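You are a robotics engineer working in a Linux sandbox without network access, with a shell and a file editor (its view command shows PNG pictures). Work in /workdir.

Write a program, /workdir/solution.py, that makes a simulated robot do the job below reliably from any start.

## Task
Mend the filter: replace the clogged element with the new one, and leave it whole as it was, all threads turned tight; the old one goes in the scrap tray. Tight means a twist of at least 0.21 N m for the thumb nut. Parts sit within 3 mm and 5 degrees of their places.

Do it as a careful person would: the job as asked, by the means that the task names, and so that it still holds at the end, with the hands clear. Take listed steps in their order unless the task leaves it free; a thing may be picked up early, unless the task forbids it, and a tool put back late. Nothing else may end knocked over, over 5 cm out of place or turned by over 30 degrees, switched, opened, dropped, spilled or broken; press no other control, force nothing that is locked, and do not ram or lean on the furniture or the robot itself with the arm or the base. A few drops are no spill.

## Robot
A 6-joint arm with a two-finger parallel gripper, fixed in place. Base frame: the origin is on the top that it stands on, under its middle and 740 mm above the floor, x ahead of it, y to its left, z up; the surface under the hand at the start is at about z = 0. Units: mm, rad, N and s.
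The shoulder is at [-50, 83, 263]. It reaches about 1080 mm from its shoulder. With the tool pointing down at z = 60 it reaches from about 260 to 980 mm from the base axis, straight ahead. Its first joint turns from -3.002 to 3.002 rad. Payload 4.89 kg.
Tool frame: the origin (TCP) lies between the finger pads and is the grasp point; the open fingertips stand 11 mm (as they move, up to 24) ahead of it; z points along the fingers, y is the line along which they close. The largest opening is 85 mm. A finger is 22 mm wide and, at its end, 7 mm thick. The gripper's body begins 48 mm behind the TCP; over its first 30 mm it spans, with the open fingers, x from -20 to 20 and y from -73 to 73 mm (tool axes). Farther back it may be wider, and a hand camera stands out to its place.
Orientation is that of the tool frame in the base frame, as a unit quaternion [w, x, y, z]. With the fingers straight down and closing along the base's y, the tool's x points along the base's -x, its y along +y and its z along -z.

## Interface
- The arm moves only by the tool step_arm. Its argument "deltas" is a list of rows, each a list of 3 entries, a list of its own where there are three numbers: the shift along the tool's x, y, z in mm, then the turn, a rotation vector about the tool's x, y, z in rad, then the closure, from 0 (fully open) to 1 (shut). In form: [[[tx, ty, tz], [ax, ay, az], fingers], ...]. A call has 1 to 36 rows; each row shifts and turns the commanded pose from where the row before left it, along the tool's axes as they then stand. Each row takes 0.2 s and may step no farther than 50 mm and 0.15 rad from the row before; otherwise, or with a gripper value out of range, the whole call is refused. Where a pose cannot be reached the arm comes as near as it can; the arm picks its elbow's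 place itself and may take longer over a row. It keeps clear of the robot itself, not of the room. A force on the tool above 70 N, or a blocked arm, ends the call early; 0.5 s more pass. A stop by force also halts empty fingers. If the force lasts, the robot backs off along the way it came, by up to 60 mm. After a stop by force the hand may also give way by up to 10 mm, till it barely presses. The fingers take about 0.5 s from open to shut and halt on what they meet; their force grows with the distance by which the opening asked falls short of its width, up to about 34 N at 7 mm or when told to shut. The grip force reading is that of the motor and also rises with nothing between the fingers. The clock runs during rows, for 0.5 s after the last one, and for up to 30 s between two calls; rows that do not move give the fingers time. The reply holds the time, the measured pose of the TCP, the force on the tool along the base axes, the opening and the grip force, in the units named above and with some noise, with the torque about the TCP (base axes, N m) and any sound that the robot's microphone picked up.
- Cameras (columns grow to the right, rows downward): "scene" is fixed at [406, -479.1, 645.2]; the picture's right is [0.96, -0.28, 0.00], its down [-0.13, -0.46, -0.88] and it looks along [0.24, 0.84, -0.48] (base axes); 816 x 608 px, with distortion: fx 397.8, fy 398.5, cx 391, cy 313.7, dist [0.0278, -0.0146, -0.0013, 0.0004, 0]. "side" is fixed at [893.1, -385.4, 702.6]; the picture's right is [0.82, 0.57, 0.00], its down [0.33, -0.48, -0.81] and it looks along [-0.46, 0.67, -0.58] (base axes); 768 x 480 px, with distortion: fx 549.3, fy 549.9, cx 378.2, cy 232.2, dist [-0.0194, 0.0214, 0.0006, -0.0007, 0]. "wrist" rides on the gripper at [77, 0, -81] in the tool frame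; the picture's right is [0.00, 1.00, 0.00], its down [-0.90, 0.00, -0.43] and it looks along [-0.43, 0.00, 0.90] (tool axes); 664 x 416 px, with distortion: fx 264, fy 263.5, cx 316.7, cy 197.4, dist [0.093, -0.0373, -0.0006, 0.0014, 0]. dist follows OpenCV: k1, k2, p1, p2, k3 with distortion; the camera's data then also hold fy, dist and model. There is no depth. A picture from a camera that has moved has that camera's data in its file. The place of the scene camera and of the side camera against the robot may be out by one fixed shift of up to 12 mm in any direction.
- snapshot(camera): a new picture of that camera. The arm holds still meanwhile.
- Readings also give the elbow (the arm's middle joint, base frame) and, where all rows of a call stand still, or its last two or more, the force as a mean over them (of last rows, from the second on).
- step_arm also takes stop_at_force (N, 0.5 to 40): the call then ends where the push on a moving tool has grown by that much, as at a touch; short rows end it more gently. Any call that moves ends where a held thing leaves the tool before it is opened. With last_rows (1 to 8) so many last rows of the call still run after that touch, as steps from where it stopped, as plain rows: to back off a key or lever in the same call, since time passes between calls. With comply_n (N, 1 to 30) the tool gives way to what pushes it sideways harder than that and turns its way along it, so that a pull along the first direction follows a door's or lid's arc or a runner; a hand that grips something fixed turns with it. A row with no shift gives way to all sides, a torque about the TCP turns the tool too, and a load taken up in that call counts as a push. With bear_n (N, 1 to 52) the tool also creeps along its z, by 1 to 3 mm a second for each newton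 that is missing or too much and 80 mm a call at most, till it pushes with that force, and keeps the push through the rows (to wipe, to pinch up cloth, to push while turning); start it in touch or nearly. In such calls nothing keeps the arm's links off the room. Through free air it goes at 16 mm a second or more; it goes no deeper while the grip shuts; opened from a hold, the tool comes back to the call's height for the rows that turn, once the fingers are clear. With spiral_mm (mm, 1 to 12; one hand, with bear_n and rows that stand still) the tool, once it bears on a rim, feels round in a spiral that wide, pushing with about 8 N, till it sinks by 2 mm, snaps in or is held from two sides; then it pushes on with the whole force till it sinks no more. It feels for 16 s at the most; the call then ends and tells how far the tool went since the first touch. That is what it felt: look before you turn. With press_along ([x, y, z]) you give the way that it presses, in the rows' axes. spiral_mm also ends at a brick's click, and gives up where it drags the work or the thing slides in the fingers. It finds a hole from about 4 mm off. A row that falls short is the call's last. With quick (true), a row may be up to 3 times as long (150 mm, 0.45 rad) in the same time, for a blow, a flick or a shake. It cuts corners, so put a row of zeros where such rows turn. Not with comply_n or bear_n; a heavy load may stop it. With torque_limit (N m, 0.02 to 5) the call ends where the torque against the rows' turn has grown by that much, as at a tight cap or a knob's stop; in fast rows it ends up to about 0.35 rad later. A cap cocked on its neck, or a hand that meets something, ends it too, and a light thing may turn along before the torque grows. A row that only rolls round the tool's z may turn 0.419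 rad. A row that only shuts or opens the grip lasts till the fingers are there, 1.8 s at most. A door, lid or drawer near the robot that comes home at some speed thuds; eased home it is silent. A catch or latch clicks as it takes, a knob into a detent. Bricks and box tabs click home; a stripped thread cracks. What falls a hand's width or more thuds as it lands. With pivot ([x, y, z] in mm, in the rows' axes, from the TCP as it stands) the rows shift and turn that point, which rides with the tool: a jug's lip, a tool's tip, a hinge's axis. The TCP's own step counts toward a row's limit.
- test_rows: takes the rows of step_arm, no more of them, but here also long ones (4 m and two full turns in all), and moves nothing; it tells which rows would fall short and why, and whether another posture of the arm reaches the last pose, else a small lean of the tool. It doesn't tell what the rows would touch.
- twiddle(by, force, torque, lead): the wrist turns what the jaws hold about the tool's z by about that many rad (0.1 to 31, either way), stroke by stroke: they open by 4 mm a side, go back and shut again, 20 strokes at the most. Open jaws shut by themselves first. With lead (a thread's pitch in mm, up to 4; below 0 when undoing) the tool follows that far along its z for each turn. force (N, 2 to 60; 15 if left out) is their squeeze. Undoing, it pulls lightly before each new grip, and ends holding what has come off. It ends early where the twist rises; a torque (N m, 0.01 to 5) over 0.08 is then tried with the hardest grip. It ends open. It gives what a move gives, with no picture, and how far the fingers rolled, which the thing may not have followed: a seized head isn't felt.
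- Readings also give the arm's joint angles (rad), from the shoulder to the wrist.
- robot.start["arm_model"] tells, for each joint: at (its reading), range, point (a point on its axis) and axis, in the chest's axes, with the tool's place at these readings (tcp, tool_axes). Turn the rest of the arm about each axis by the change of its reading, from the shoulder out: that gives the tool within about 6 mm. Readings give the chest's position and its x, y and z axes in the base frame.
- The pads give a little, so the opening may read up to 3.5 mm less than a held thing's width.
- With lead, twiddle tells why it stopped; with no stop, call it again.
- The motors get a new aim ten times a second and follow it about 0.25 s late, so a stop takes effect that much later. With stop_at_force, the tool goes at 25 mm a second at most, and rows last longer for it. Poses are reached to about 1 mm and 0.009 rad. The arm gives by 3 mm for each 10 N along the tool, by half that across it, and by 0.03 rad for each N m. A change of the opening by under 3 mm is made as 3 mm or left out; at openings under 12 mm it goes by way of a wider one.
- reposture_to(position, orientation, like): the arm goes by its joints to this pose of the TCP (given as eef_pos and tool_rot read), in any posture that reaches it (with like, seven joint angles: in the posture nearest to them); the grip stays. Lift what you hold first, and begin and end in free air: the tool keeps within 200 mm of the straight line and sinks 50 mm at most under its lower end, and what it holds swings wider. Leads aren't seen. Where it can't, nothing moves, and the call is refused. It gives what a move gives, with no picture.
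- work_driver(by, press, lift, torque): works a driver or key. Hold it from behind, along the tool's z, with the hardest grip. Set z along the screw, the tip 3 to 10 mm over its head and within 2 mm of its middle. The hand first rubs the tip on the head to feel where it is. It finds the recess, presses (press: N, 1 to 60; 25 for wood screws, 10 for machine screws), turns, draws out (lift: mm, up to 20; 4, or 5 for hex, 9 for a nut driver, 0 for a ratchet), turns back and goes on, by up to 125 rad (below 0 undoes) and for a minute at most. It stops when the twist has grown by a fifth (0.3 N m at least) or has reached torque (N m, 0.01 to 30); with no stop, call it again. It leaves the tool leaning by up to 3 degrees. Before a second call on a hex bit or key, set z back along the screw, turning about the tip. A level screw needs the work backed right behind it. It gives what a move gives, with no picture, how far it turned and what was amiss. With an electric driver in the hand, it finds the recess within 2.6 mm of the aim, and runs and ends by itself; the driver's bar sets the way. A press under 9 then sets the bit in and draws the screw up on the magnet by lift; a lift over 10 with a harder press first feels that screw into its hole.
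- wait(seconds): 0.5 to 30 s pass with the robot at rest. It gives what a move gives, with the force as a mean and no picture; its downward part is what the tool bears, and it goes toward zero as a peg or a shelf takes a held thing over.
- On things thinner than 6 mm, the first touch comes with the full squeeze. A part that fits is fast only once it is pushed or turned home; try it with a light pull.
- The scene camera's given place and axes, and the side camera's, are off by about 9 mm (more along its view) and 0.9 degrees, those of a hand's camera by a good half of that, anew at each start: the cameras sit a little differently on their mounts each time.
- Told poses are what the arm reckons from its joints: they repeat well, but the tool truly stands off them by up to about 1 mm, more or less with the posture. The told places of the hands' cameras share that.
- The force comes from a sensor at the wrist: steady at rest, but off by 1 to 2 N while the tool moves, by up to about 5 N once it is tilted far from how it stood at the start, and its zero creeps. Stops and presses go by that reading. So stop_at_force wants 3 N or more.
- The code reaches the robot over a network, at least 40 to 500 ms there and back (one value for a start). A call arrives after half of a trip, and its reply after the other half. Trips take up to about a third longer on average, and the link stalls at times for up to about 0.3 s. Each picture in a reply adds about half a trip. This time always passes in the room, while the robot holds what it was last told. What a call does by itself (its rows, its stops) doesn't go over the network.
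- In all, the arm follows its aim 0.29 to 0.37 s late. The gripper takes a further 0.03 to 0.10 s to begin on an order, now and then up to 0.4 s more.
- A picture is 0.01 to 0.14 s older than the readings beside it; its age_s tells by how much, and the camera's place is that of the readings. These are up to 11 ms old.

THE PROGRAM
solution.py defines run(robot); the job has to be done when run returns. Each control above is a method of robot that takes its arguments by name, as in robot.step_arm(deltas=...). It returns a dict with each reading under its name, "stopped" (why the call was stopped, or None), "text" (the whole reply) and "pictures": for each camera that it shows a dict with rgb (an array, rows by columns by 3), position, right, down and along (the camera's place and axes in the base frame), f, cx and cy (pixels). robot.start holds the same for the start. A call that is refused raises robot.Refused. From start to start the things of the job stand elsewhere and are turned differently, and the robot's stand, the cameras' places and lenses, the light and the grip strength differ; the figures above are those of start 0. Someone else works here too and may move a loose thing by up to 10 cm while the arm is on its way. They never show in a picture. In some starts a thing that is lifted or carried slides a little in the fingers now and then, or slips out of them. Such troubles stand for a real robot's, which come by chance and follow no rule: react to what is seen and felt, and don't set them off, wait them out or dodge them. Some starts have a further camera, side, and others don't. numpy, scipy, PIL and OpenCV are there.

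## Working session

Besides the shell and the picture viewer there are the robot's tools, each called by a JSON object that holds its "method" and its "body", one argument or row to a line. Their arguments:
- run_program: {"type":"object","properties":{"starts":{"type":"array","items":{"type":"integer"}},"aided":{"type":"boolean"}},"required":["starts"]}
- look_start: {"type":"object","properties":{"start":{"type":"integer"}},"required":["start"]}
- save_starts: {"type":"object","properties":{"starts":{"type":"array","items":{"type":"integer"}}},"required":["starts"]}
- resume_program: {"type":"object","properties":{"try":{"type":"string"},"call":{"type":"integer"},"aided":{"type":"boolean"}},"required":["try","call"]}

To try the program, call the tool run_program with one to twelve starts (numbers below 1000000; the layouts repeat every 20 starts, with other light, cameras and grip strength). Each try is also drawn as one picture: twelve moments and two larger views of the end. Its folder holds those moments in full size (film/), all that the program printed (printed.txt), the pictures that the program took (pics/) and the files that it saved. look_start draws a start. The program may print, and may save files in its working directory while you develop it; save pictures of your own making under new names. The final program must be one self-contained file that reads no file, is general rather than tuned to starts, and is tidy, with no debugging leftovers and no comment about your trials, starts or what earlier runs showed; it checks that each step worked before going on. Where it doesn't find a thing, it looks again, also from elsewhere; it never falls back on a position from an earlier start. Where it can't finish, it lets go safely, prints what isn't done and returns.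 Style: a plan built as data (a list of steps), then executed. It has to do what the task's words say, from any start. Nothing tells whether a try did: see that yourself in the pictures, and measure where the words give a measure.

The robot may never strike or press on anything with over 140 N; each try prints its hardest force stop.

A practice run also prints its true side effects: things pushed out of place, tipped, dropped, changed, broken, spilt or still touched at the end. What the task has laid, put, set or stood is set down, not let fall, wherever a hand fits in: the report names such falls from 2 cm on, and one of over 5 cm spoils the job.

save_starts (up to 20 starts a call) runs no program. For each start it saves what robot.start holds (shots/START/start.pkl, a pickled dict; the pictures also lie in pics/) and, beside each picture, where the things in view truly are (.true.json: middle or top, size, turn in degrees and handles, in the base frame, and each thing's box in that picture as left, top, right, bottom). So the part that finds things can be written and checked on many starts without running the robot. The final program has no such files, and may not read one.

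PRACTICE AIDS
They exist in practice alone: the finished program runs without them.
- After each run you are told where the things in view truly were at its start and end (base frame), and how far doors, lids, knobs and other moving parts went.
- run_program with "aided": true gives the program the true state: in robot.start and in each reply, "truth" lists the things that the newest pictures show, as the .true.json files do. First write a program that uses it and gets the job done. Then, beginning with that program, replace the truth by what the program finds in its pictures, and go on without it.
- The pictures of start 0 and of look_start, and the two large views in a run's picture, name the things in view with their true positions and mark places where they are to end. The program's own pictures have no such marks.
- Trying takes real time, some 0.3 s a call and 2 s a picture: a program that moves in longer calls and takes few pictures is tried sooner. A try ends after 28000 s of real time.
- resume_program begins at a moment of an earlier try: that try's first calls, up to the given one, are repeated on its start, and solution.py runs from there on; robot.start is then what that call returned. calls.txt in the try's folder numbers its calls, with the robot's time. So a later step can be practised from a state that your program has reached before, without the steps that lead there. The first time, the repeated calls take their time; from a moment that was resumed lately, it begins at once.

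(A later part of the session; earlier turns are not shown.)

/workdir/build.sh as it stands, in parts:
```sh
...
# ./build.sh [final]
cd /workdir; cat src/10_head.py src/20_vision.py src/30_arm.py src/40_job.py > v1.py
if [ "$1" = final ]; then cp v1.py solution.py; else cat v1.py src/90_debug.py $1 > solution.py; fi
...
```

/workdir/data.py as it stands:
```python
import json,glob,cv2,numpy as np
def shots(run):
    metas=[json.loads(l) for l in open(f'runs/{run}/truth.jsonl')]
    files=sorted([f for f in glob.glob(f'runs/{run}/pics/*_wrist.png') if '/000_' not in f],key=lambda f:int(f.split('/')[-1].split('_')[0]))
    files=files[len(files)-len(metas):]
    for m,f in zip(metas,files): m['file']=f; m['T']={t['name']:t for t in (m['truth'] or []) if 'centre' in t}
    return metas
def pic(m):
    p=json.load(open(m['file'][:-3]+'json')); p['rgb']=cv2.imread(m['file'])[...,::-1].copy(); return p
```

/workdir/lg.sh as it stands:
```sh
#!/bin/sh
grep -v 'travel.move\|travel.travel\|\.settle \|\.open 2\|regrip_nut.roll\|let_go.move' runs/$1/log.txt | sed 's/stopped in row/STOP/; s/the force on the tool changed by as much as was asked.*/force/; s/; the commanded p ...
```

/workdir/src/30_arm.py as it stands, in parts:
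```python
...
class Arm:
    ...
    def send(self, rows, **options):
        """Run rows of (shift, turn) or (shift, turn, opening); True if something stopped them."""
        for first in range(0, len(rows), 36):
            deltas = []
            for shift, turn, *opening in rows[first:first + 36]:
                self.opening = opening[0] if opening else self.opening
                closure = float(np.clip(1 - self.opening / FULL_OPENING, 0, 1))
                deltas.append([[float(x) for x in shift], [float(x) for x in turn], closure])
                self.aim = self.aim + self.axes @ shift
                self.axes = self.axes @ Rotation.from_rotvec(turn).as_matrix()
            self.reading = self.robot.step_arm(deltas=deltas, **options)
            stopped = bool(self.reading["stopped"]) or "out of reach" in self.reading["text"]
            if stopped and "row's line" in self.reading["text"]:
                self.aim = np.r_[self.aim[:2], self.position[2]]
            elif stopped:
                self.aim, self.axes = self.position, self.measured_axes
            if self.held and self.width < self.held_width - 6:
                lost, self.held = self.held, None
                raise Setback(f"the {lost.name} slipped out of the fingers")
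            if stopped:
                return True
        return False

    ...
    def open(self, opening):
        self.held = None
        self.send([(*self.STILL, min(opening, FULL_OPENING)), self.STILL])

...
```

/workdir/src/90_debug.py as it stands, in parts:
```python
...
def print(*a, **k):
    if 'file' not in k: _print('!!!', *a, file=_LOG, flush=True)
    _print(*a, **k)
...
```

```bash
cd /workdir; awk "/===== park \['sealing collar'\]/{f=1} f" runs/020_start132/log.txt | cut -c1-330 | sed 's/; the commanded pose is now the measured one//; s/array//g; s/np.float64//g; s/the force on the tool changed by as much as was asked.*/force/' | grep -v 'let_go\|\.open 2\|free_place' | sed -n '1,140p' | cut -c1-260
```

```text
===== park ['sealing collar'] axis [499.33 240.2 ] mount [-0.7  -3.72 -4.4 ] [-0.27 -0.45 -0.18]
95 t 178.1 park.take.sits_on_stud.travel.travel.move 5  p [499.6, 240.6, 185.4] F [0.0, -0.4, -0.2] T [0.07, -0.01, 0.0] w 85.1 j6 0.236 
96 t 178.1 SNAP park.take.sits_on_stud.look 
       measure ['sealing collar', 121.0, ([499.33, 240.2 ])] -> [499.4  240.38] r 12.56 sup 0.96
       sits_on_stud ['sealing collar'] -> True
97 t 180.0 park.take.grasp.hover.travel.travel.move 1  p [499.7, 240.4, 153.9] F [-0.1, -0.1, 0.1] T [0.03, -0.02, 0.01] w 48.3 j6 0.227 
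98 t 181.0 park.take.grasp.hover.settle 1  p [499.8, 240.4, 152.9] F [-0.1, -0.1, 0.0] T [0.02, 0.0, 0.01] w 48.3 j6 0.237 
99 t 181.9 park.take.grasp.hover.settle 1  p [498.8, 240.4, 152.5] F [0.1, 0.2, 0.1] T [-0.01, 0.03, 0.01] w 48.3 j6 0.222 
100 t 182.9 park.take.grasp.hover.settle 1  p [499.4, 239.2, 152.9] F [-0.1, 0.2, -0.1] T [-0.03, 0.01, 0.0] w 48.3 j6 0.234 
101 t 183.9 park.take.grasp.hover.settle 1  p [499.6, 240.4, 153.6] F [0.1, -0.3, -0.2] T [0.06, 0.02, 0.01] w 48.3 j6 0.234 
102 t 185.3 park.take.grasp.close_on.feel 3 {'stop_at_force': 5.0} p [498.9, 240.5, 139.0] F [0.1, 0.1, 0.0] T [0.01, 0.03, 0.0] w 48.3 j6 0.236 
103 t 187.7 park.take.grasp.close_on.grasp 7  p [498.9, 240.5, 139.1] F [0.14, 0.3, 0.35] T [-0.03, 0.03, 0.01] w 25.9 j6 0.227 
104 t 187.7 SNAP park.take.grasp.look ('HELD', ([ 1.1, -0.5, -0.3]), 'tilt', 0)
       measure ['sealing collar', (121.0), ([498.9, 240.5])] -> [499.46 240.7 ] r 12.44 sup 0.72
       held_across ['sealing collar'] -> -0.5607395781286755
105 t 190.2 park.take.feel 7 {'stop_at_force': 12.0} p [499.0, 240.3, 168.9] F [0.2, -0.5, -0.8] T [0.08, 0.03, 0.0] w 16.0 j6 0.227 
!!! Setback: the sealing collar slipped out of the fingers; trying again.
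107 t 193.1 park.take.sits_on_stud.travel.travel.move 2  p [499.4, 240.3, 185.6] F [0.0, 0.0, -1.1] T [0.02, 0.01, -0.01] w 85.1 j6 0.227 
108 t 193.1 SNAP park.take.sits_on_stud.look 
       measure ['sealing collar', 121.0, ([499.33, 240.2 ])] -> [499.62 241.01] r 12.53 sup 0.98
       sits_on_stud ['sealing collar'] -> True
109 t 194.4 park.take.grasp.hover.travel.travel.move 1  p [498.9, 240.6, 153.0] F [0.0, -0.5, 0.3] T [0.08, 0.0, 0.03] w 48.3 j6 0.227 
110 t 195.4 park.take.grasp.hover.settle 1  p [499.9, 240.6, 153.5] F [-0.1, -0.3, -0.1] T [0.06, -0.01, 0.01] w 48.3 j6 0.23 
111 t 196.8 park.take.grasp.close_on.feel 3 {'stop_at_force': 5.0} p [500.2, 240.5, 138.4] F [-0.1, 0.0, 0.4] T [0.01, 0.0, 0.02] w 48.3 j6 0.23 
112 t 199.1 park.take.grasp.close_on.grasp 7  p [500.2, 240.5, 138.4] F [-0.16, -0.17, 0.45] T [0.02, 0.0, 0.01] w 25.9 j6 0.23 
113 t 199.1 SNAP park.take.grasp.look ('HELD', ([-0.2, -0.5,  0.4]), 'tilt', 0)
       measure ['sealing collar', (121.0), ([500.2, 240.5])] -> [499.38 240.89] r 12.44 sup 0.68
       held_across ['sealing collar'] -> 0.8233085244070821
114 t 201.4 park.take.feel 6 {'stop_at_force': 12.0} p [499.6, 240.5, 167.7] F [-0.3, -0.1, -1.3] T [0.03, -0.02, -0.01] w 25.9 j6 0.232 
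115 t 203.4 park.set_down.travel.travel.move 6  p [392.3, 320.1, 171.5] F [-0.1, 0.0, -0.3] T [0.01, -0.01, 0.0] w 25.9 j6 0.473 
116 t 205.2 park.set_down.travel.travel.move 5  p [392.6, 320.1, 91.9] F [-0.2, -0.2, -0.1] T [0.05, -0.01, 0.02] w 25.9 j6 0.473 
117 t 205.2 SNAP park.set_down.slide.look ('HELD', ([ 0.4, -0.1, -0.1]), 'tilt', 0)
       measure ['sealing collar', (74.5), ([392.6, 320.1])] -> [392.09 320.42] r 12.54 sup 0.68
       held_across ['sealing collar', 0.0] -> 0.5096856120013626
       slide ['sealing collar'] -> -0.40078564390549093
118 t 208.7 park.set_down.lower.feel 12 {'stop_at_force': 5.0} p [392.4, 321.2, 32.8] F [-0.1, -0.2, -0.2] T [0.04, -0.01, 0.01] w 25.9 j6 0.475 
119 t 211.1 park.set_down.lower.feel 20 {'stop_at_force': 4.0} p [392.7, 321.4, 26.6] F [-0.1, -0.1, 0.7] T [0.02, -0.02, 0.02] w 25.9 j6 0.475 stopped in row 9: force
122 t 215.4 park.travel.travel.move 5  p [391.5, 320.0, 184.5] F [-0.1, -0.1, -0.6] T [0.03, -0.02, -0.01] w 39.7 j6 0.475 
123 t 215.4 SNAP park.look 
       measure ['sealing collar', 9.0, ([391.33, 320.2 ])] -> [392.13 321.63] r 12.52 sup 1.00
===== park ['filter housing'] axis [499.33 240.2 ] mount [-0.7  -3.72 -4.4 ] [-0.27 -0.45 -0.18]
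125 t 219.1 park.take.sits_on_stud.travel.travel.move 5  p [499.3, 239.4, 184.3] F [-0.6, 0.7, -0.5] T [-0.08, -0.06, 0.0] w 85.1 j6 0.229 
126 t 219.1 SNAP park.take.sits_on_stud.look 
       measure ['filter housing', 112.0, ([499.33, 240.2 ])] -> [499.69 240.44] r 28.58 sup 0.90
       sits_on_stud ['filter housing'] -> True
127 t 220.6 park.take.grasp.hover.travel.travel.move 2  p [499.2, 239.6, 142.9] F [-0.3, 0.4, -0.2] T [-0.04, -0.05, 0.02] w 80.3 j6 0.23 
128 t 223.0 park.take.grasp.close_on.feel 8 {'stop_at_force': 5.0} p [499.7, 240.4, 104.2] F [-0.1, -0.1, -0.1] T [0.03, -0.01, 0.02] w 80.3 j6 0.23 
129 t 225.4 park.take.grasp.close_on.grasp 7  p [499.6, 240.4, 104.4] F [-0.18, -0.34, 0.04] T [0.03, -0.02, 0.0] w 57.9 j6 0.23 
130 t 225.4 SNAP park.take.grasp.look ('HELD', ([ 0.4, -0.4,  0.6]), 'tilt', 0)
       measure ['filter housing', (112.0), ([499.6, 240.4])] -> [498.66 240.62] r 28.81 sup 0.67
       held_across ['filter housing'] -> 0.9382656156675466
131 t 230.9 park.take.feel 22 {'stop_at_force': 12.0} p [499.9, 240.0, 212.0] F [0.1, -0.1, -2.4] T [0.04, 0.01, 0.01] w 57.9 j6 0.23 
132 t 231.9 park.set_down.travel.travel.move 1  p [499.4, 239.8, 236.2] F [0.3, -0.1, -2.6] T [0.03, 0.05, 0.0] w 57.9 j6 0.23 
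133 t 233.9 park.set_down.travel.travel.move 6  p [579.8, 347.8, 235.7] F [-0.3, -0.3, -2.1] T [0.04, -0.06, 0.0] w 57.9 j6 0.375 
134 t 235.8 park.set_down.travel.travel.move 6  p [579.9, 348.2, 136.8] F [0.0, 0.2, -1.5] T [-0.02, 0.01, 0.01] w 57.9 j6 0.375 
135 t 235.8 SNAP park.set_down.slide.look ('HELD', ([ 0.1, -0.2,  0.2]), 'tilt', 0)
       measure ['filter housing', (144.4), ([579.9, 348.2])] -> [578.81 348.44] r 28.81 sup 0.69
       held_across ['filter housing', 0.0] -> 1.0865460640824267
       slide ['filter housing'] -> 0.14134785602145714
136 t 239.3 park.set_down.lower.feel 12 {'stop_at_force': 5.0} p [579.9, 348.0, 78.8] F [0.0, -0.3, -1.7] T [0.07, -0.01, 0.02] w 57.9 j6 0.375 
137 t 242.1 park.set_down.lower.feel 20 {'stop_at_force': 4.0} p [580.5, 348.2, 70.4] F [0.4, -0.5, 0.2] T [0.06, 0.05, 0.0] w 57.9 j6 0.375 stopped in row 11: force
140 t 246.3 park.travel.travel.move 4  p [579.7, 348.2, 184.8] F [-0.2, -0.3, -1.0] T [0.04, -0.03, 0.0] w 72.3 j6 0.375 
141 t 246.3 SNAP park.look 
       measure ['filter housing', 78.0, ([579.33, 348.2 ])] -> [579.79 348.27] r 28.85 sup 0.82
===== park ['magnet ring'] axis [499.33 240.2 ] mount [-0.7  -3.72 -4.4 ] [-0.27 -0.45 -0.18]
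143 t 249.8 park.take.sits_on_stud.travel.travel.move 5  p [499.7, 240.3, 184.2] F [0.3, 0.0, -0.2] T [0.0, 0.07, 0.01] w 85.1 j6 0.23 
144 t 249.8 SNAP park.take.sits_on_stud.look 
       measure ['magnet ring', 102.0, ([499.33, 240.2 ])] -> [499.4  240.32] r 15.88 sup 0.79
       sits_on_stud ['magnet ring'] -> True
145 t 251.2 park.take.grasp.hover.travel.travel.move 2  p [499.6, 240.3, 133.2] F [0.2, -0.2, 0.0] T [0.04, 0.03, 0.03] w 54.4 j6 0.23 
146 t 252.8 park.take.grasp.close_on.feel 4 {'stop_at_force': 5.0} p [499.6, 240.3, 115.9] F [-0.1, -0.5, -0.2] T [0.09, -0.01, 0.01] w 54.4 j6 0.23 
147 t 255.4 park.take.grasp.close_on.grasp 7  p [499.6, 240.3, 116.1] F [-0.03, -0.44, -0.01] T [0.06, -0.01, 0.02] w 32.0 j6 0.23 
148 t 255.4 SNAP park.take.grasp.look ('HELD', ([ 0.4, -0.3,  0.2]), 'tilt', 0)
       measure ['magnet ring', (102.0), ([499.6, 240.3])] -> [499.51 240.84] r 15.69 sup 0.67
       held_across ['magnet ring'] -> 0.08845680741046635
149 t 257.7 park.take.feel 11 {'stop_at_force': 12.0} p [499.9, 240.1, 146.9] F [1.7, 0.4, -2.1] T [-0.13, 0.1, 0.07] w 7.7 j6 0.23 stopped in row 8: the held thing left the tool
!!! Setback: the magnet ring slipped out of the fingers; trying again.
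151 t 260.6 park.take.sits_on_stud.travel.travel.move 2  p [499.1, 240.3, 185.0] F [0.1, 0.0, -1.0] T [-0.01, 0.03, 0.0] w 84.8 j6 0.234 
152 t 260.6 SNAP park.take.sits_on_stud.look 
       measure ['magnet ring', 102.0, ([499.33, 240.2 ])] -> [499.04 240.18] r 15.84 sup 0.77
       sits_on_stud ['magnet ring'] -> True
153 t 262.1 park.take.grasp.hover.travel.travel.move 2  p [499.0, 240.2, 134.0] F [-0.1, -0.1, 0.0] T [0.02, -0.01, 0.01] w 54.1 j6 0.236 
154 t 263.7 park.take.grasp.close_on.feel 4 {'stop_at_force': 5.0} p [499.3, 240.5, 116.8] F [-0.1, -0.1, -0.1] T [0.03, -0.01, 0.02] w 54.1 j6 0.236 
155 t 266.2 park.take.grasp.close_on.grasp 7  p [499.4, 240.5, 117.0] F [-0.32, -0.11, 1.13] T [0.01, 0.06, 0.03] w 32.0 j6 0.236 
156 t 266.2 SNAP park.take.grasp.look ('HELD', ([ 0.6, -0.5, -0.7]), 'tilt', 0)
       measure ['magnet ring', (102.0), ([499.4, 240.5])] -> [498.9  240.33] r 15.86 sup 0.73
       held_across ['magnet ring'] -> 0.5043134393923197
157 t 269.5 park.take.feel 11 {'stop_at_force': 12.0} p [498.9, 240.1, 168.1] F [-0.2, -0.3, -1.2] T [0.05, -0.02, -0.02] w 32.0 j6 0.236 
158 t 270.4 park.set_down.travel.travel.move 1  p [498.9, 240.1, 173.7] F [0.1, -0.5, -1.2] T [0.09, 0.01, 0.0] w 32.0 j6 0.236 
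159 t 272.4 park.set_down.travel.travel.move 6  p [607.6, 160.0, 173.4] F [-0.2, 0.0, -1.0] T [0.01, -0.01, 0.01] w 32.0 j6 0.052 
160 t 274.2 park.set_down.travel.travel.move 5  p [607.1, 160.1, 91.2] F [0.2, -0.3, 0.0] T [0.05, 0.03, 0.0] w 32.0 j6 0.052 
161 t 274.2 SNAP park.set_down.slide.look ('HELD', ([-0.1, -0.1, -0.9]), 'tilt', 0)
       measure ['magnet ring', (76.2), ([607.1, 160.1])] -> [606.64 159.97] r 15.76 sup 0.72
       held_across ['magnet ring', 0.0] -> 0.45745623789650836
       slide ['magnet ring'] -> -0.058419368098673825
162 t 277.7 park.set_down.lower.feel 12 {'stop_at_force': 5.0} p [607.3, 159.9, 34.0] F [0.1, -0.4, -0.2] T [0.07, 0.03, 0.02] w 32.0 j6 0.052 
163 t 280.3 park.set_down.lower.feel 20 {'stop_at_force': 4.0} p [607.6, 160.1, 27.1] F [0.3, -0.2, 0.0] T [0.05, 0.05, 0.02] w 32.0 j6 0.052 stopped in row 10: force
166 t 284.6 park.travel.travel.move 5  p [607.0, 159.9, 185.0] F [0.0, -0.1, -1.3] T [0.03, 0.01, -0.01] w 45.6 j6 0.052 
167 t 284.6 SNAP park.look 
       measure ['magnet ring', 12.0, ([607.33, 160.2 ])] -> [607.16 160.13] r 15.98 sup 0.84
===== scrap ['clogged element'] axis [499.33 240.2 ] mount [-0.7  -3.72 -4.4 ] [-0.27 -0.45 -0.18]
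168 t 286.3 scrap.locate_tray.search.look_down.travel.travel.move 3  p [606.5, 160.4, 280.4] F [0.2, 0.2, -1.1] T [-0.02, 0.02, -0.01] w 45.6 j6 0.052 
169 t 288.7 scrap.locate_tray.search.look_down.travel.travel.move 8  p [751.5, 355.4, 279.7] F [0.0, -0.7, -0.7] T [0.1, -0.01, 0.01] w 45.6 j6 0.307 
170 t 288.7 SNAP scrap.locate_tray.search.look_down.look 
       tray [] -> [748.94 350.53]
       tray [] -> [748.94 350.53]
172 t 293.2 scrap.take.sits_on_stud.travel.travel.move 9  p [499.0, 240.6, 185.1] F [0.6, -0.2, -0.5] T [0.04, 0.08, 0.0] w 85.1 j6 0.236 
173 t 293.2 SNAP scrap.take.sits_on_stud.look 
       measure ['clogged element', 90.0, ([499.33, 240.2 ])] -> [499.01 240.21] r 20.50 sup 0.93
       sits_on_stud ['clogged element'] -> True
174 t 294.6 scrap.take.grasp.hover.travel.travel.move 2  p [498.9, 240.7, 121.9] F [0.2, -0.3, -0.3] T [0.04, 0.04, 0.02] w 64.3 j6 0.236 
175 t 296.6 scrap.take.grasp.close_on.feel 6 {'stop_at_force': 5.0} p [499.1, 240.6, 93.1] F [0.0, -0.4, 0.1] T [0.06, 0.0, 0.01] w 64.3 j6 0.236 
176 t 299.0 scrap.take.grasp.close_on.grasp 7  p [499.1, 240.6, 93.3] F [0.04, -0.4, 0.38] T [0.09, -0.01, 0.01] w 41.9 j6 0.236 
177 t 299.0 SNAP scrap.take.grasp.look ('HELD', ([ 0.9, -0.6, -0.3]), 'tilt', 0)
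       measure ['clogged element', (90.0), ([499.1, 240.6])] -> [498.6  240.65] r 20.33 sup 0.67
       held_across ['clogged element'] -> 0.4998215797373291
178 t 301.4 scrap.take.feel 21 {'stop_at_force': 12.0} p [499.0, 240.1, 125.6] F [1.3, 0.3, -0.6] T [-0.08, 0.0, -0.04] w 8.0 j6 0.237 stopped in row 8: the held thing left the tool
!!! Setback: the clogged element slipped out of the fingers; trying again.
179 t 302.5 scrap.locate_tray.search.look_down.travel.travel.move 4  p [498.6, 240.2, 127.1] F [1.3, -1.4, -4.0] T [0.23, 0.19, -0.07] w 8.0 j6 0.234 stops so far: 1, the hardest at 70 N; stopped in row 3: the force on the tool passed its limit at 70 N (the re
!!! Setback: the arm was stopped on its way; trying again.
180 t 303.7 scrap.locate_tray.search.look_down.travel.travel.move 4  p [497.2, 240.3, 135.3] F [-0.6, 0.1, -1.5] T [0.24, 0.15, 0.03] w 8.0 j6 0.237 stops so far: 2, the hardest at 81 N; stopped in row 3: the force on the tool passed its limit at 81 N (the rea
!!! Setback: the arm was stopped on its way; trying again.
181 t 304.9 scrap.locate_tray.search.look_down.travel.travel.move 4  p [496.4, 240.2, 138.7] F [0.8, 0.0, -4.1] T [-0.11, 0.09, 0.0] w 8.0 j6 0.236 stops so far: 3, the hardest at 89 N; stopped in row 3: the force on the tool passed its limit at 89 N (the read
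!!! Setback: the arm was stopped on its way; trying again.
182 t 306.0 scrap.locate_tray.search.look_down.travel.travel.move 4  p [495.3, 240.2, 146.3] F [-0.3, -0.5, -3.1] T [0.02, 0.02, 0.16] w 7.7 j6 0.232 stops so far: 4, the hardest at 89 N; stopped in row 3: the force on the tool passed its limit at 70 N (the re
!!! Setback: the arm was stopped on its way; trying again.
183 t 307.1 scrap.locate_tray.search.look_down.travel.travel.move 4  p [495.0, 240.2, 148.0] F [1.6, -0.6, -6.4] T [0.22, 0.09, -0.01] w 7.7 j6 0.232 stops so far: 5, the hardest at 89 N; stopped in row 3: the force on the tool passed its limit at 84 N (the re
!!! Setback: the arm was stopped on its way; giving up.
!!! Stopped because it failed too often. Not done: scrap (clogged element), fit (new element), fit (magnet ring), fit (filter housing), fit (sealing collar), fit (thumb nut), screw_down (thumb nut), tighten (thumb nut), inspect (thumb nut).
===== withdraw [] axis [499.33 240.2 ] mount [-0.7  -3.72 -4.4 ] [-0.27 -0.45 -0.18]
184 t 308.2 withdraw.travel.travel.move 4  p [494.9, 240.1, 148.8] F [0.4, -0.6, -6.6] T [0.12, -0.05, -0.1] w 7.7 j6 0.234 stops so far: 6, the hardest at 89 N; stopped in row 2: the force on the tool passed its limit at 70 N (the readings are from after the 
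!!! Setback: the arm was stopped on its way; trying again.
185 t 309.3 withdraw.travel.travel.move 4  p [494.5, 240.2, 150.6] F [1.1, -0.6, -6.8] T [0.14, 0.02, -0.03] w 7.7 j6 0.232 stops so far: 7, the hardest at 89 N; stopped in row 3: the force on the tool passed its limit at 77 N (the readings are from after the 
!!! Setback: the arm was stopped on its way; trying again.
186 t 310.4 withdraw.travel.travel.move 4  p [494.4, 240.1, 151.9] F [-0.2, -1.1, -5.1] T [-0.15, -0.02, 0.03] w 7.7 j6 0.232 stops so far: 8, the hardest at 89 N; stopped in row 3: the force on the tool passed its limit at 70 N (the readings are from after th
!!! Setback: the arm was stopped on its way; trying again.
187 t 311.6 withdraw.travel.travel.move 4  p [494.0, 240.4, 158.5] F [-1.2, -0.4, 5.4] T [-0.03, -0.03, 0.0] w 0.0 j6 0.232 stops so far: 9, the hardest at 89 N; stopped in row 3: the force on the tool passed its limit at 74 N (the readings are from after the 
!!! Setback: the arm was stopped on its way; trying again.
188 t 313.2 withdraw.travel.travel.move 4  p [493.7, 240.5, 297.5] F [0.3, 0.0, -0.8] T [0.01, 0.05, 0.01] w 0.0 j6 0.23 stops so far: 9, the hardest at 89 N
```

View /workdir/runs/020_start132/film.png

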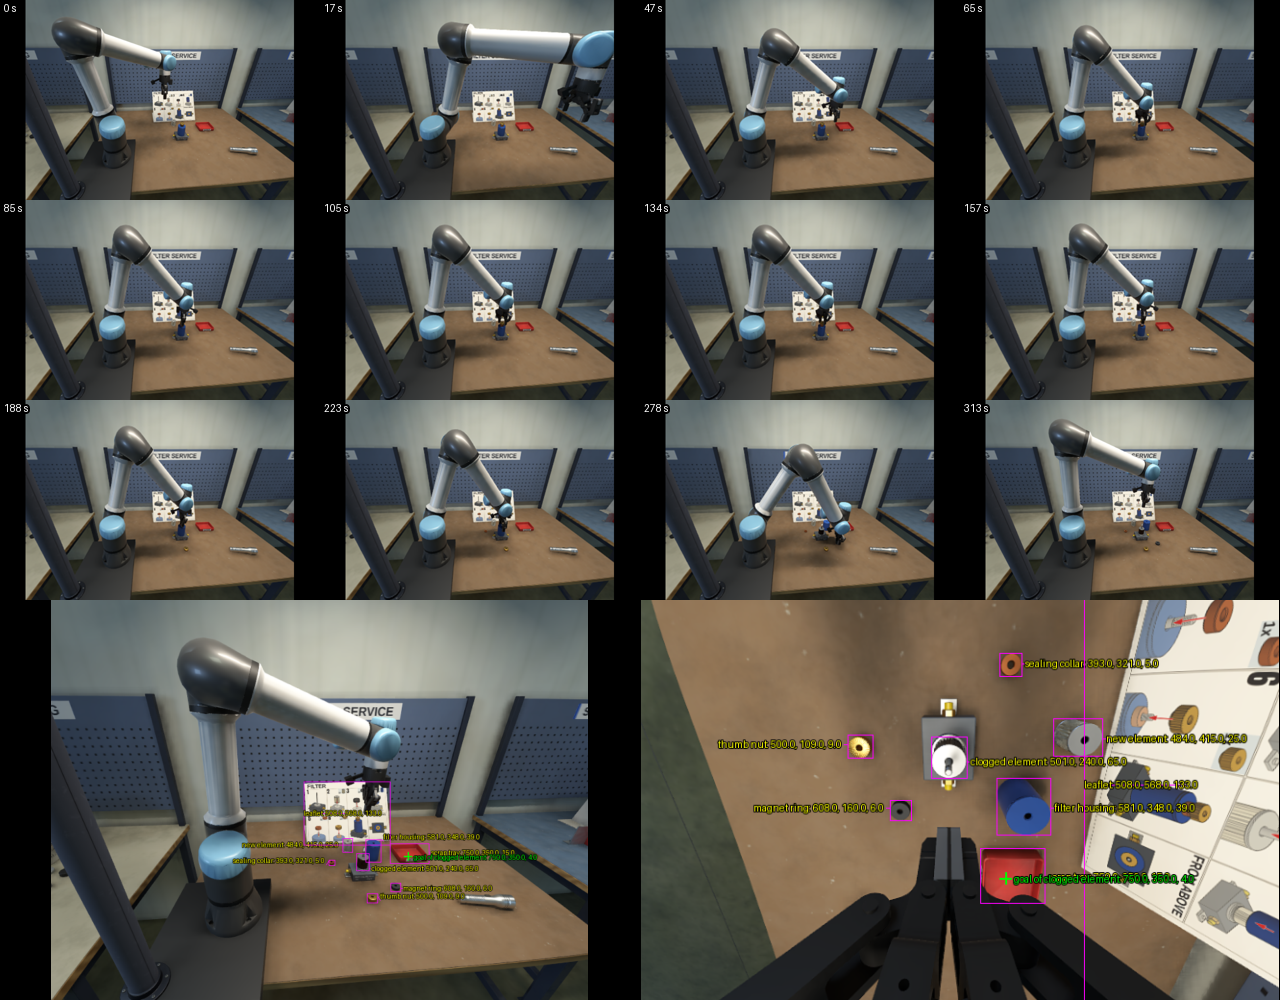

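```bash
cd /workdir; for r in 121 122 123; do echo == $r; grep -B9 -A14 '!!! Setback' runs/020_start$r/log.txt | cut -c1-330 | sed 's/; the commanded pose is now the measured one//; s/array//g; s/np.float64//g; s/the force on the tool changed by as much as was asked.*/force/; s/T \[.*\] w/w/' | cut -c1-200; done; python3 - <<'E'
from data import *
for r,k in (('020_start121','new element'),('020_start122','new element'),('020_start123','thumb nut')):
    last=None
    for m in shots(r):
        t=m['T'].get(k)
        if t and t['centre']!=last: print(r,m['n'],m['who'],t['centre'],t['tilt']); last=t['centre']
E
```

```text
== 121
       examine ['new element', ([600.52,  36.97]), 0.0] -> (([600.76,  36.33]), 0.0, True, None)
       best_grip ['new element'] -> Grip(place=([600.76,  36.33]), low=(30.0), width=42.0, yaw=(0.0), lean=(0.0))
176 t 316.2 fit.take.pick_up.grasp.hover.travel.travel.move 2  p [599.7, 36.0, 184.5] F [0.4, 0.2, -0.1] w 64.4 j6 -0.183 
177 t 317.4 fit.take.pick_up.grasp.hover.travel.travel.move 2  p [599.7, 36.4, 113.9] F [-0.2, -0.1, -0.1] w 64.4 j6 -0.182 
178 t 318.4 fit.take.pick_up.grasp.hover.settle 1  p [600.7, 36.6, 115.3] F [0.0, 0.0, -0.2] w 64.4 j6 -0.182 
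179 t 318.4 SNAP fit.take.pick_up.grasp.look 
180 t 322.2 fit.take.pick_up.grasp.close_on.feel 13 {'stop_at_force': 5.0} p [600.8, 36.4, 53.1] F [0.2, 0.1, -0.2] w 64.4 j6 -0.182 
181 t 324.9 fit.take.pick_up.grasp.close_on.grasp 7  p [600.8, 36.4, 53.1] F [0.18, 0.2, -0.31] w 0.0 j6 -0.182 
182 t 326.5 fit.take.pick_up.grasp.close_on.grasp.open 2  p [600.8, 36.5, 53.1] F [0.16, 0.16, -0.3] w 54.0 j6 -0.182 
!!! Setback: the fingers missed the new element; trying again.
183 t 327.9 fit.take.open 2  p [600.8, 36.5, 53.1] F [0.13, 0.2, -0.25] w 85.1 j6 -0.182 
184 t 329.9 fit.take.pick_up.locate.search.look_down.travel.travel.move 6  p [600.2, 35.7, 279.6] F [0.1, 0.2, -0.3] w 85.1 j6 -0.183 
185 t 331.1 fit.take.pick_up.locate.search.look_down.travel.travel.move 2  p [602.7, 35.4, 279.5] F [-0.1, 0.2, -0.2] w 85.1 j6 -0.183 
186 t 331.1 SNAP fit.take.pick_up.locate.search.look_down.look 
       candidates ['new element', None] -> [(([634.3 ,  94.08]), 0.0)]
187 t 333.6 fit.take.pick_up.locate.examine.look_down.travel.travel.move 5  p [711.4, 93.5, 184.8] F [0.1, 0.2, -0.1] w 85.1 j6 -0.061 
188 t 333.6 SNAP fit.take.pick_up.locate.examine.look_down.look 
       measure ['new element', 50.0, ([634.3 ,  94.08])] -> [634.5   93.63] r 20.46 sup 1.00
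       shows_end [50.0] -> True
       upside_down ['new element', ([634.5 ,  93.63]), 50.0] -> False
       examine ['new element', ([634.3 ,  94.08]), 0.0] -> (([634.5 ,  93.63]), 0.0, True, None)
       best_grip ['new element'] -> Grip(place=([634.5 ,  93.63]), low=(30.0), width=42.0, yaw=(0.0), lean=(0.0))
189 t 335.3 fit.take.pick_up.grasp.hover.travel.travel.move 2  p [634.2, 93.1, 185.0] F [0.0, 0.2, -0.2] w 64.0 j6 -0.07 
190 t 336.5 fit.take.pick_up.grasp.hover.travel.travel.move 2  p [634.3, 93.2, 114.4] F [0.2, -0.1, 0.2] w 64.0 j6 -0.07 
== 122
       upside_down ['new element', ([722.32, 134.96]), 50.0] -> False
       examine ['new element', ([721.8 , 135.44]), 0.0] -> (([722.32, 134.96]), 0.0, True, None)
       best_grip ['new element'] -> Grip(place=([722.32, 134.96]), low=(30.0), width=42.0, yaw=(0.0), lean=(0.0))
170 t 360.8 fit.take.pick_up.grasp.hover.travel.travel.move 2  p [723.1, 135.1, 185.1] F [0.3, 0.5, -0.8] w 64.3 j6 -0.003 
171 t 362.2 fit.take.pick_up.grasp.hover.travel.travel.move 2  p [722.9, 135.1, 114.9] F [0.5, 0.2, 0.0] w 64.3 j6 -0.003 
172 t 362.2 SNAP fit.take.pick_up.grasp.look 
173 t 366.6 fit.take.pick_up.grasp.close_on.feel 13 {'stop_at_force': 5.0} p [723.2, 135.3, 52.6] F [0.0, -0.2, 0.3] w 64.3 j6 -0.003 
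174 t 369.5 fit.take.pick_up.grasp.close_on.grasp 7  p [723.2, 135.3, 52.6] F [0.04, -0.21, 0.21] w 0.0 j6 -0.003 
175 t 371.4 fit.take.pick_up.grasp.close_on.grasp.open 2  p [723.2, 135.3, 52.5] F [0.01, -0.26, 0.21] w 54.0 j6 -0.003 
!!! Setback: the fingers missed the new element; trying again.
176 t 373.1 fit.take.open 2  p [723.1, 135.3, 52.5] F [0.02, -0.22, 0.23] w 85.2 j6 -0.003 
177 t 375.5 fit.take.pick_up.locate.search.look_down.travel.travel.move 6  p [722.7, 134.8, 279.1] F [0.8, -0.2, -0.4] w 85.2 j6 -0.005 
178 t 377.1 fit.take.pick_up.locate.search.look_down.travel.travel.move 2  p [725.2, 135.6, 279.0] F [0.2, 0.1, -0.4] w 85.2 j6 -0.003 
179 t 377.1 SNAP fit.take.pick_up.locate.search.look_down.look 
       candidates ['new element', None] -> [(([798.46, 116.37]), 0.0)]
180 t 380.3 fit.take.pick_up.locate.examine.look_down.travel.travel.move 6  p [875.6, 117.0, 183.8] F [0.2, 0.4, 0.3] w 85.2 j6 -0.026 
181 t 380.3 SNAP fit.take.pick_up.locate.examine.look_down.look 
       measure ['new element', 50.0, ([798.46, 116.37])] -> [798.32 115.93] r 20.50 sup 1.00
       shows_end [50.0] -> True
       upside_down ['new element', ([798.32, 115.93]), 50.0] -> False
       examine ['new element', ([798.46, 116.37]), 0.0] -> (([798.32, 115.93]), 0.0, True, None)
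       best_grip ['new element'] -> Grip(place=([798.32, 115.93]), low=(30.0), width=42.0, yaw=(0.0), lean=(0.0))
182 t 382.4 fit.take.pick_up.grasp.hover.travel.travel.move 2  p [798.9, 116.8, 184.4] F [0.3, 0.0, -0.2] w 64.0 j6 -0.03 
183 t 384.0 fit.take.pick_up.grasp.hover.travel.travel.move 2  p [798.6, 116.5, 114.1] F [0.4, 0.1, 0.3] w 64.0 j6 -0.03 
== 123
       upside_down ['thumb nut', ([497.75,   8.37]), 17.0] -> False
       examine ['thumb nut', ([497.9 ,   8.66]), 0.0] -> (([497.75,   8.37]), 0.0, True, None)
       best_grip ['thumb nut'] -> Grip(place=([497.75,   8.37]), low=(2.4166666666666643), width=32.0, yaw=(0.0), lean=(0.0))
279 t 522.4 fit.take.pick_up.grasp.hover.travel.travel.move 2  p [497.3, 8.3, 185.0] F [-0.2, -0.1, -0.4] w 54.5 j6 -0.297 
280 t 523.8 fit.take.pick_up.grasp.hover.travel.travel.move 2  p [497.4, 8.3, 114.6] F [-0.2, -0.9, 0.6] w 54.5 j6 -0.297 
281 t 523.8 SNAP fit.take.pick_up.grasp.look 
282 t 529.0 fit.take.pick_up.grasp.close_on.feel 18 {'stop_at_force': 5.0} p [497.5, 8.1, 26.9] F [-0.4, -0.4, 0.4] w 54.5 j6 -0.297 
283 t 531.7 fit.take.pick_up.grasp.close_on.grasp 7  p [497.4, 8.1, 26.7] F [-0.44, -0.33, 0.32] w 0.0 j6 -0.297 
284 t 533.5 fit.take.pick_up.grasp.close_on.grasp.open 2  p [497.4, 8.1, 26.7] F [-0.46, -0.33, 0.29] w 44.0 j6 -0.297 
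!!! Setback: the fingers missed the thumb nut; trying again.
285 t 535.1 fit.take.open 2  p [497.4, 8.1, 26.6] F [-0.46, -0.35, 0.34] w 85.3 j6 -0.297 
286 t 537.5 fit.take.pick_up.locate.search.look_down.travel.travel.move 7  p [497.0, 8.1, 279.5] F [0.0, -0.8, -0.4] w 85.3 j6 -0.297 
287 t 538.8 fit.take.pick_up.locate.search.look_down.travel.travel.move 2  p [499.3, 8.5, 280.5] F [-0.2, -1.0, 0.0] w 85.3 j6 -0.295 
288 t 538.8 SNAP fit.take.pick_up.locate.search.look_down.look 
       candidates ['thumb nut', None] -> [(([402.01,  25.34]), 0.0)]
289 t 541.5 fit.take.pick_up.locate.examine.look_down.travel.travel.move 4  p [478.7, 25.7, 184.5] F [0.2, -0.7, 0.2] w 85.3 j6 -0.267 
290 t 541.5 SNAP fit.take.pick_up.locate.examine.look_down.look 
       measure ['thumb nut', 17.0, ([402.01,  25.34])] -> [402.44  25.36] r 15.03 sup 1.00
       shows_end [17.0] -> True
       upside_down ['thumb nut', ([402.44,  25.36]), 17.0] -> False
       examine ['thumb nut', ([402.01,  25.34]), 0.0] -> (([402.44,  25.36]), 0.0, True, None)
       best_grip ['thumb nut'] -> Grip(place=([402.44,  25.36]), low=(2.4166666666666643), width=32.0, yaw=(0.0), lean=(0.0))
291 t 543.5 fit.take.pick_up.grasp.hover.travel.travel.move 2  p [402.0, 25.1, 184.5] F [0.0, -0.5, 0.2] w 54.5 j6 -0.332 
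292 t 544.8 fit.take.pick_up.grasp.hover.travel.travel.move 2  p [401.7, 24.9, 115.2] F [-0.3, -0.8, 0.4] w 54.5 j6 -0.332 
020_start121 3 survey.look_down.look [600.0, 37.0, 25.0] 0
020_start121 186 fit.take.pick_up.locate.search.look_down.look [634.0, 94.0, 25.0] 0
020_start121 202 fit.thread_on.slide.look [500.0, 140.0, 183.0] 0
020_start121 210 fit.sits_on_stud.look [500.0, 140.0, 65.0] 0
020_start122 2 survey.look_down.look [723.0, 134.0, 25.0] 0
020_start122 179 fit.take.pick_up.locate.search.look_down.look [799.0, 115.0, 25.0] 0
020_start122 187 fit.take.pick_up.grasp.look [799.0, 117.0, 25.0] 0
020_start122 195 fit.thread_on.slide.look [500.0, 141.0, 183.0] 0
020_start122 203 fit.sits_on_stud.look [500.0, 140.0, 65.0] 0
020_start123 3 survey.look_down.look [500.0, 140.0, 129.0] 0
020_start123 89 park.set_down.slide.look [498.0, 8.0, 74.0] 0
020_start123 95 park.look [499.0, 8.0, 9.0] 0
020_start123 288 fit.take.pick_up.locate.search.look_down.look [403.0, 25.0, 9.0] 0
020_start123 304 fit.thread_on.slide.look [500.0, 140.0, 161.0] 0
020_start123 370 inspect.in_tray.locate_tray.search.look_down.look [500.0, 140.0, 129.0] 0
```

```bash
cd /workdir; python3 - <<'E'
def sub(f,a,b):
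    s=open(f).read(); assert s.count(a)==1,(f,a,s.count(a)); open(f,'w').write(s.replace(a,b))
H,V,A,J='src/10_head.py','src/20_vision.py','src/30_arm.py','src/40_job.py'
sub(A,'''                lost, self.held = self.held, None
''','''                lost = self.held
                self.open(self.held_width + 14)
''')
E
./build.sh
```

```text
1080 v1.py
```

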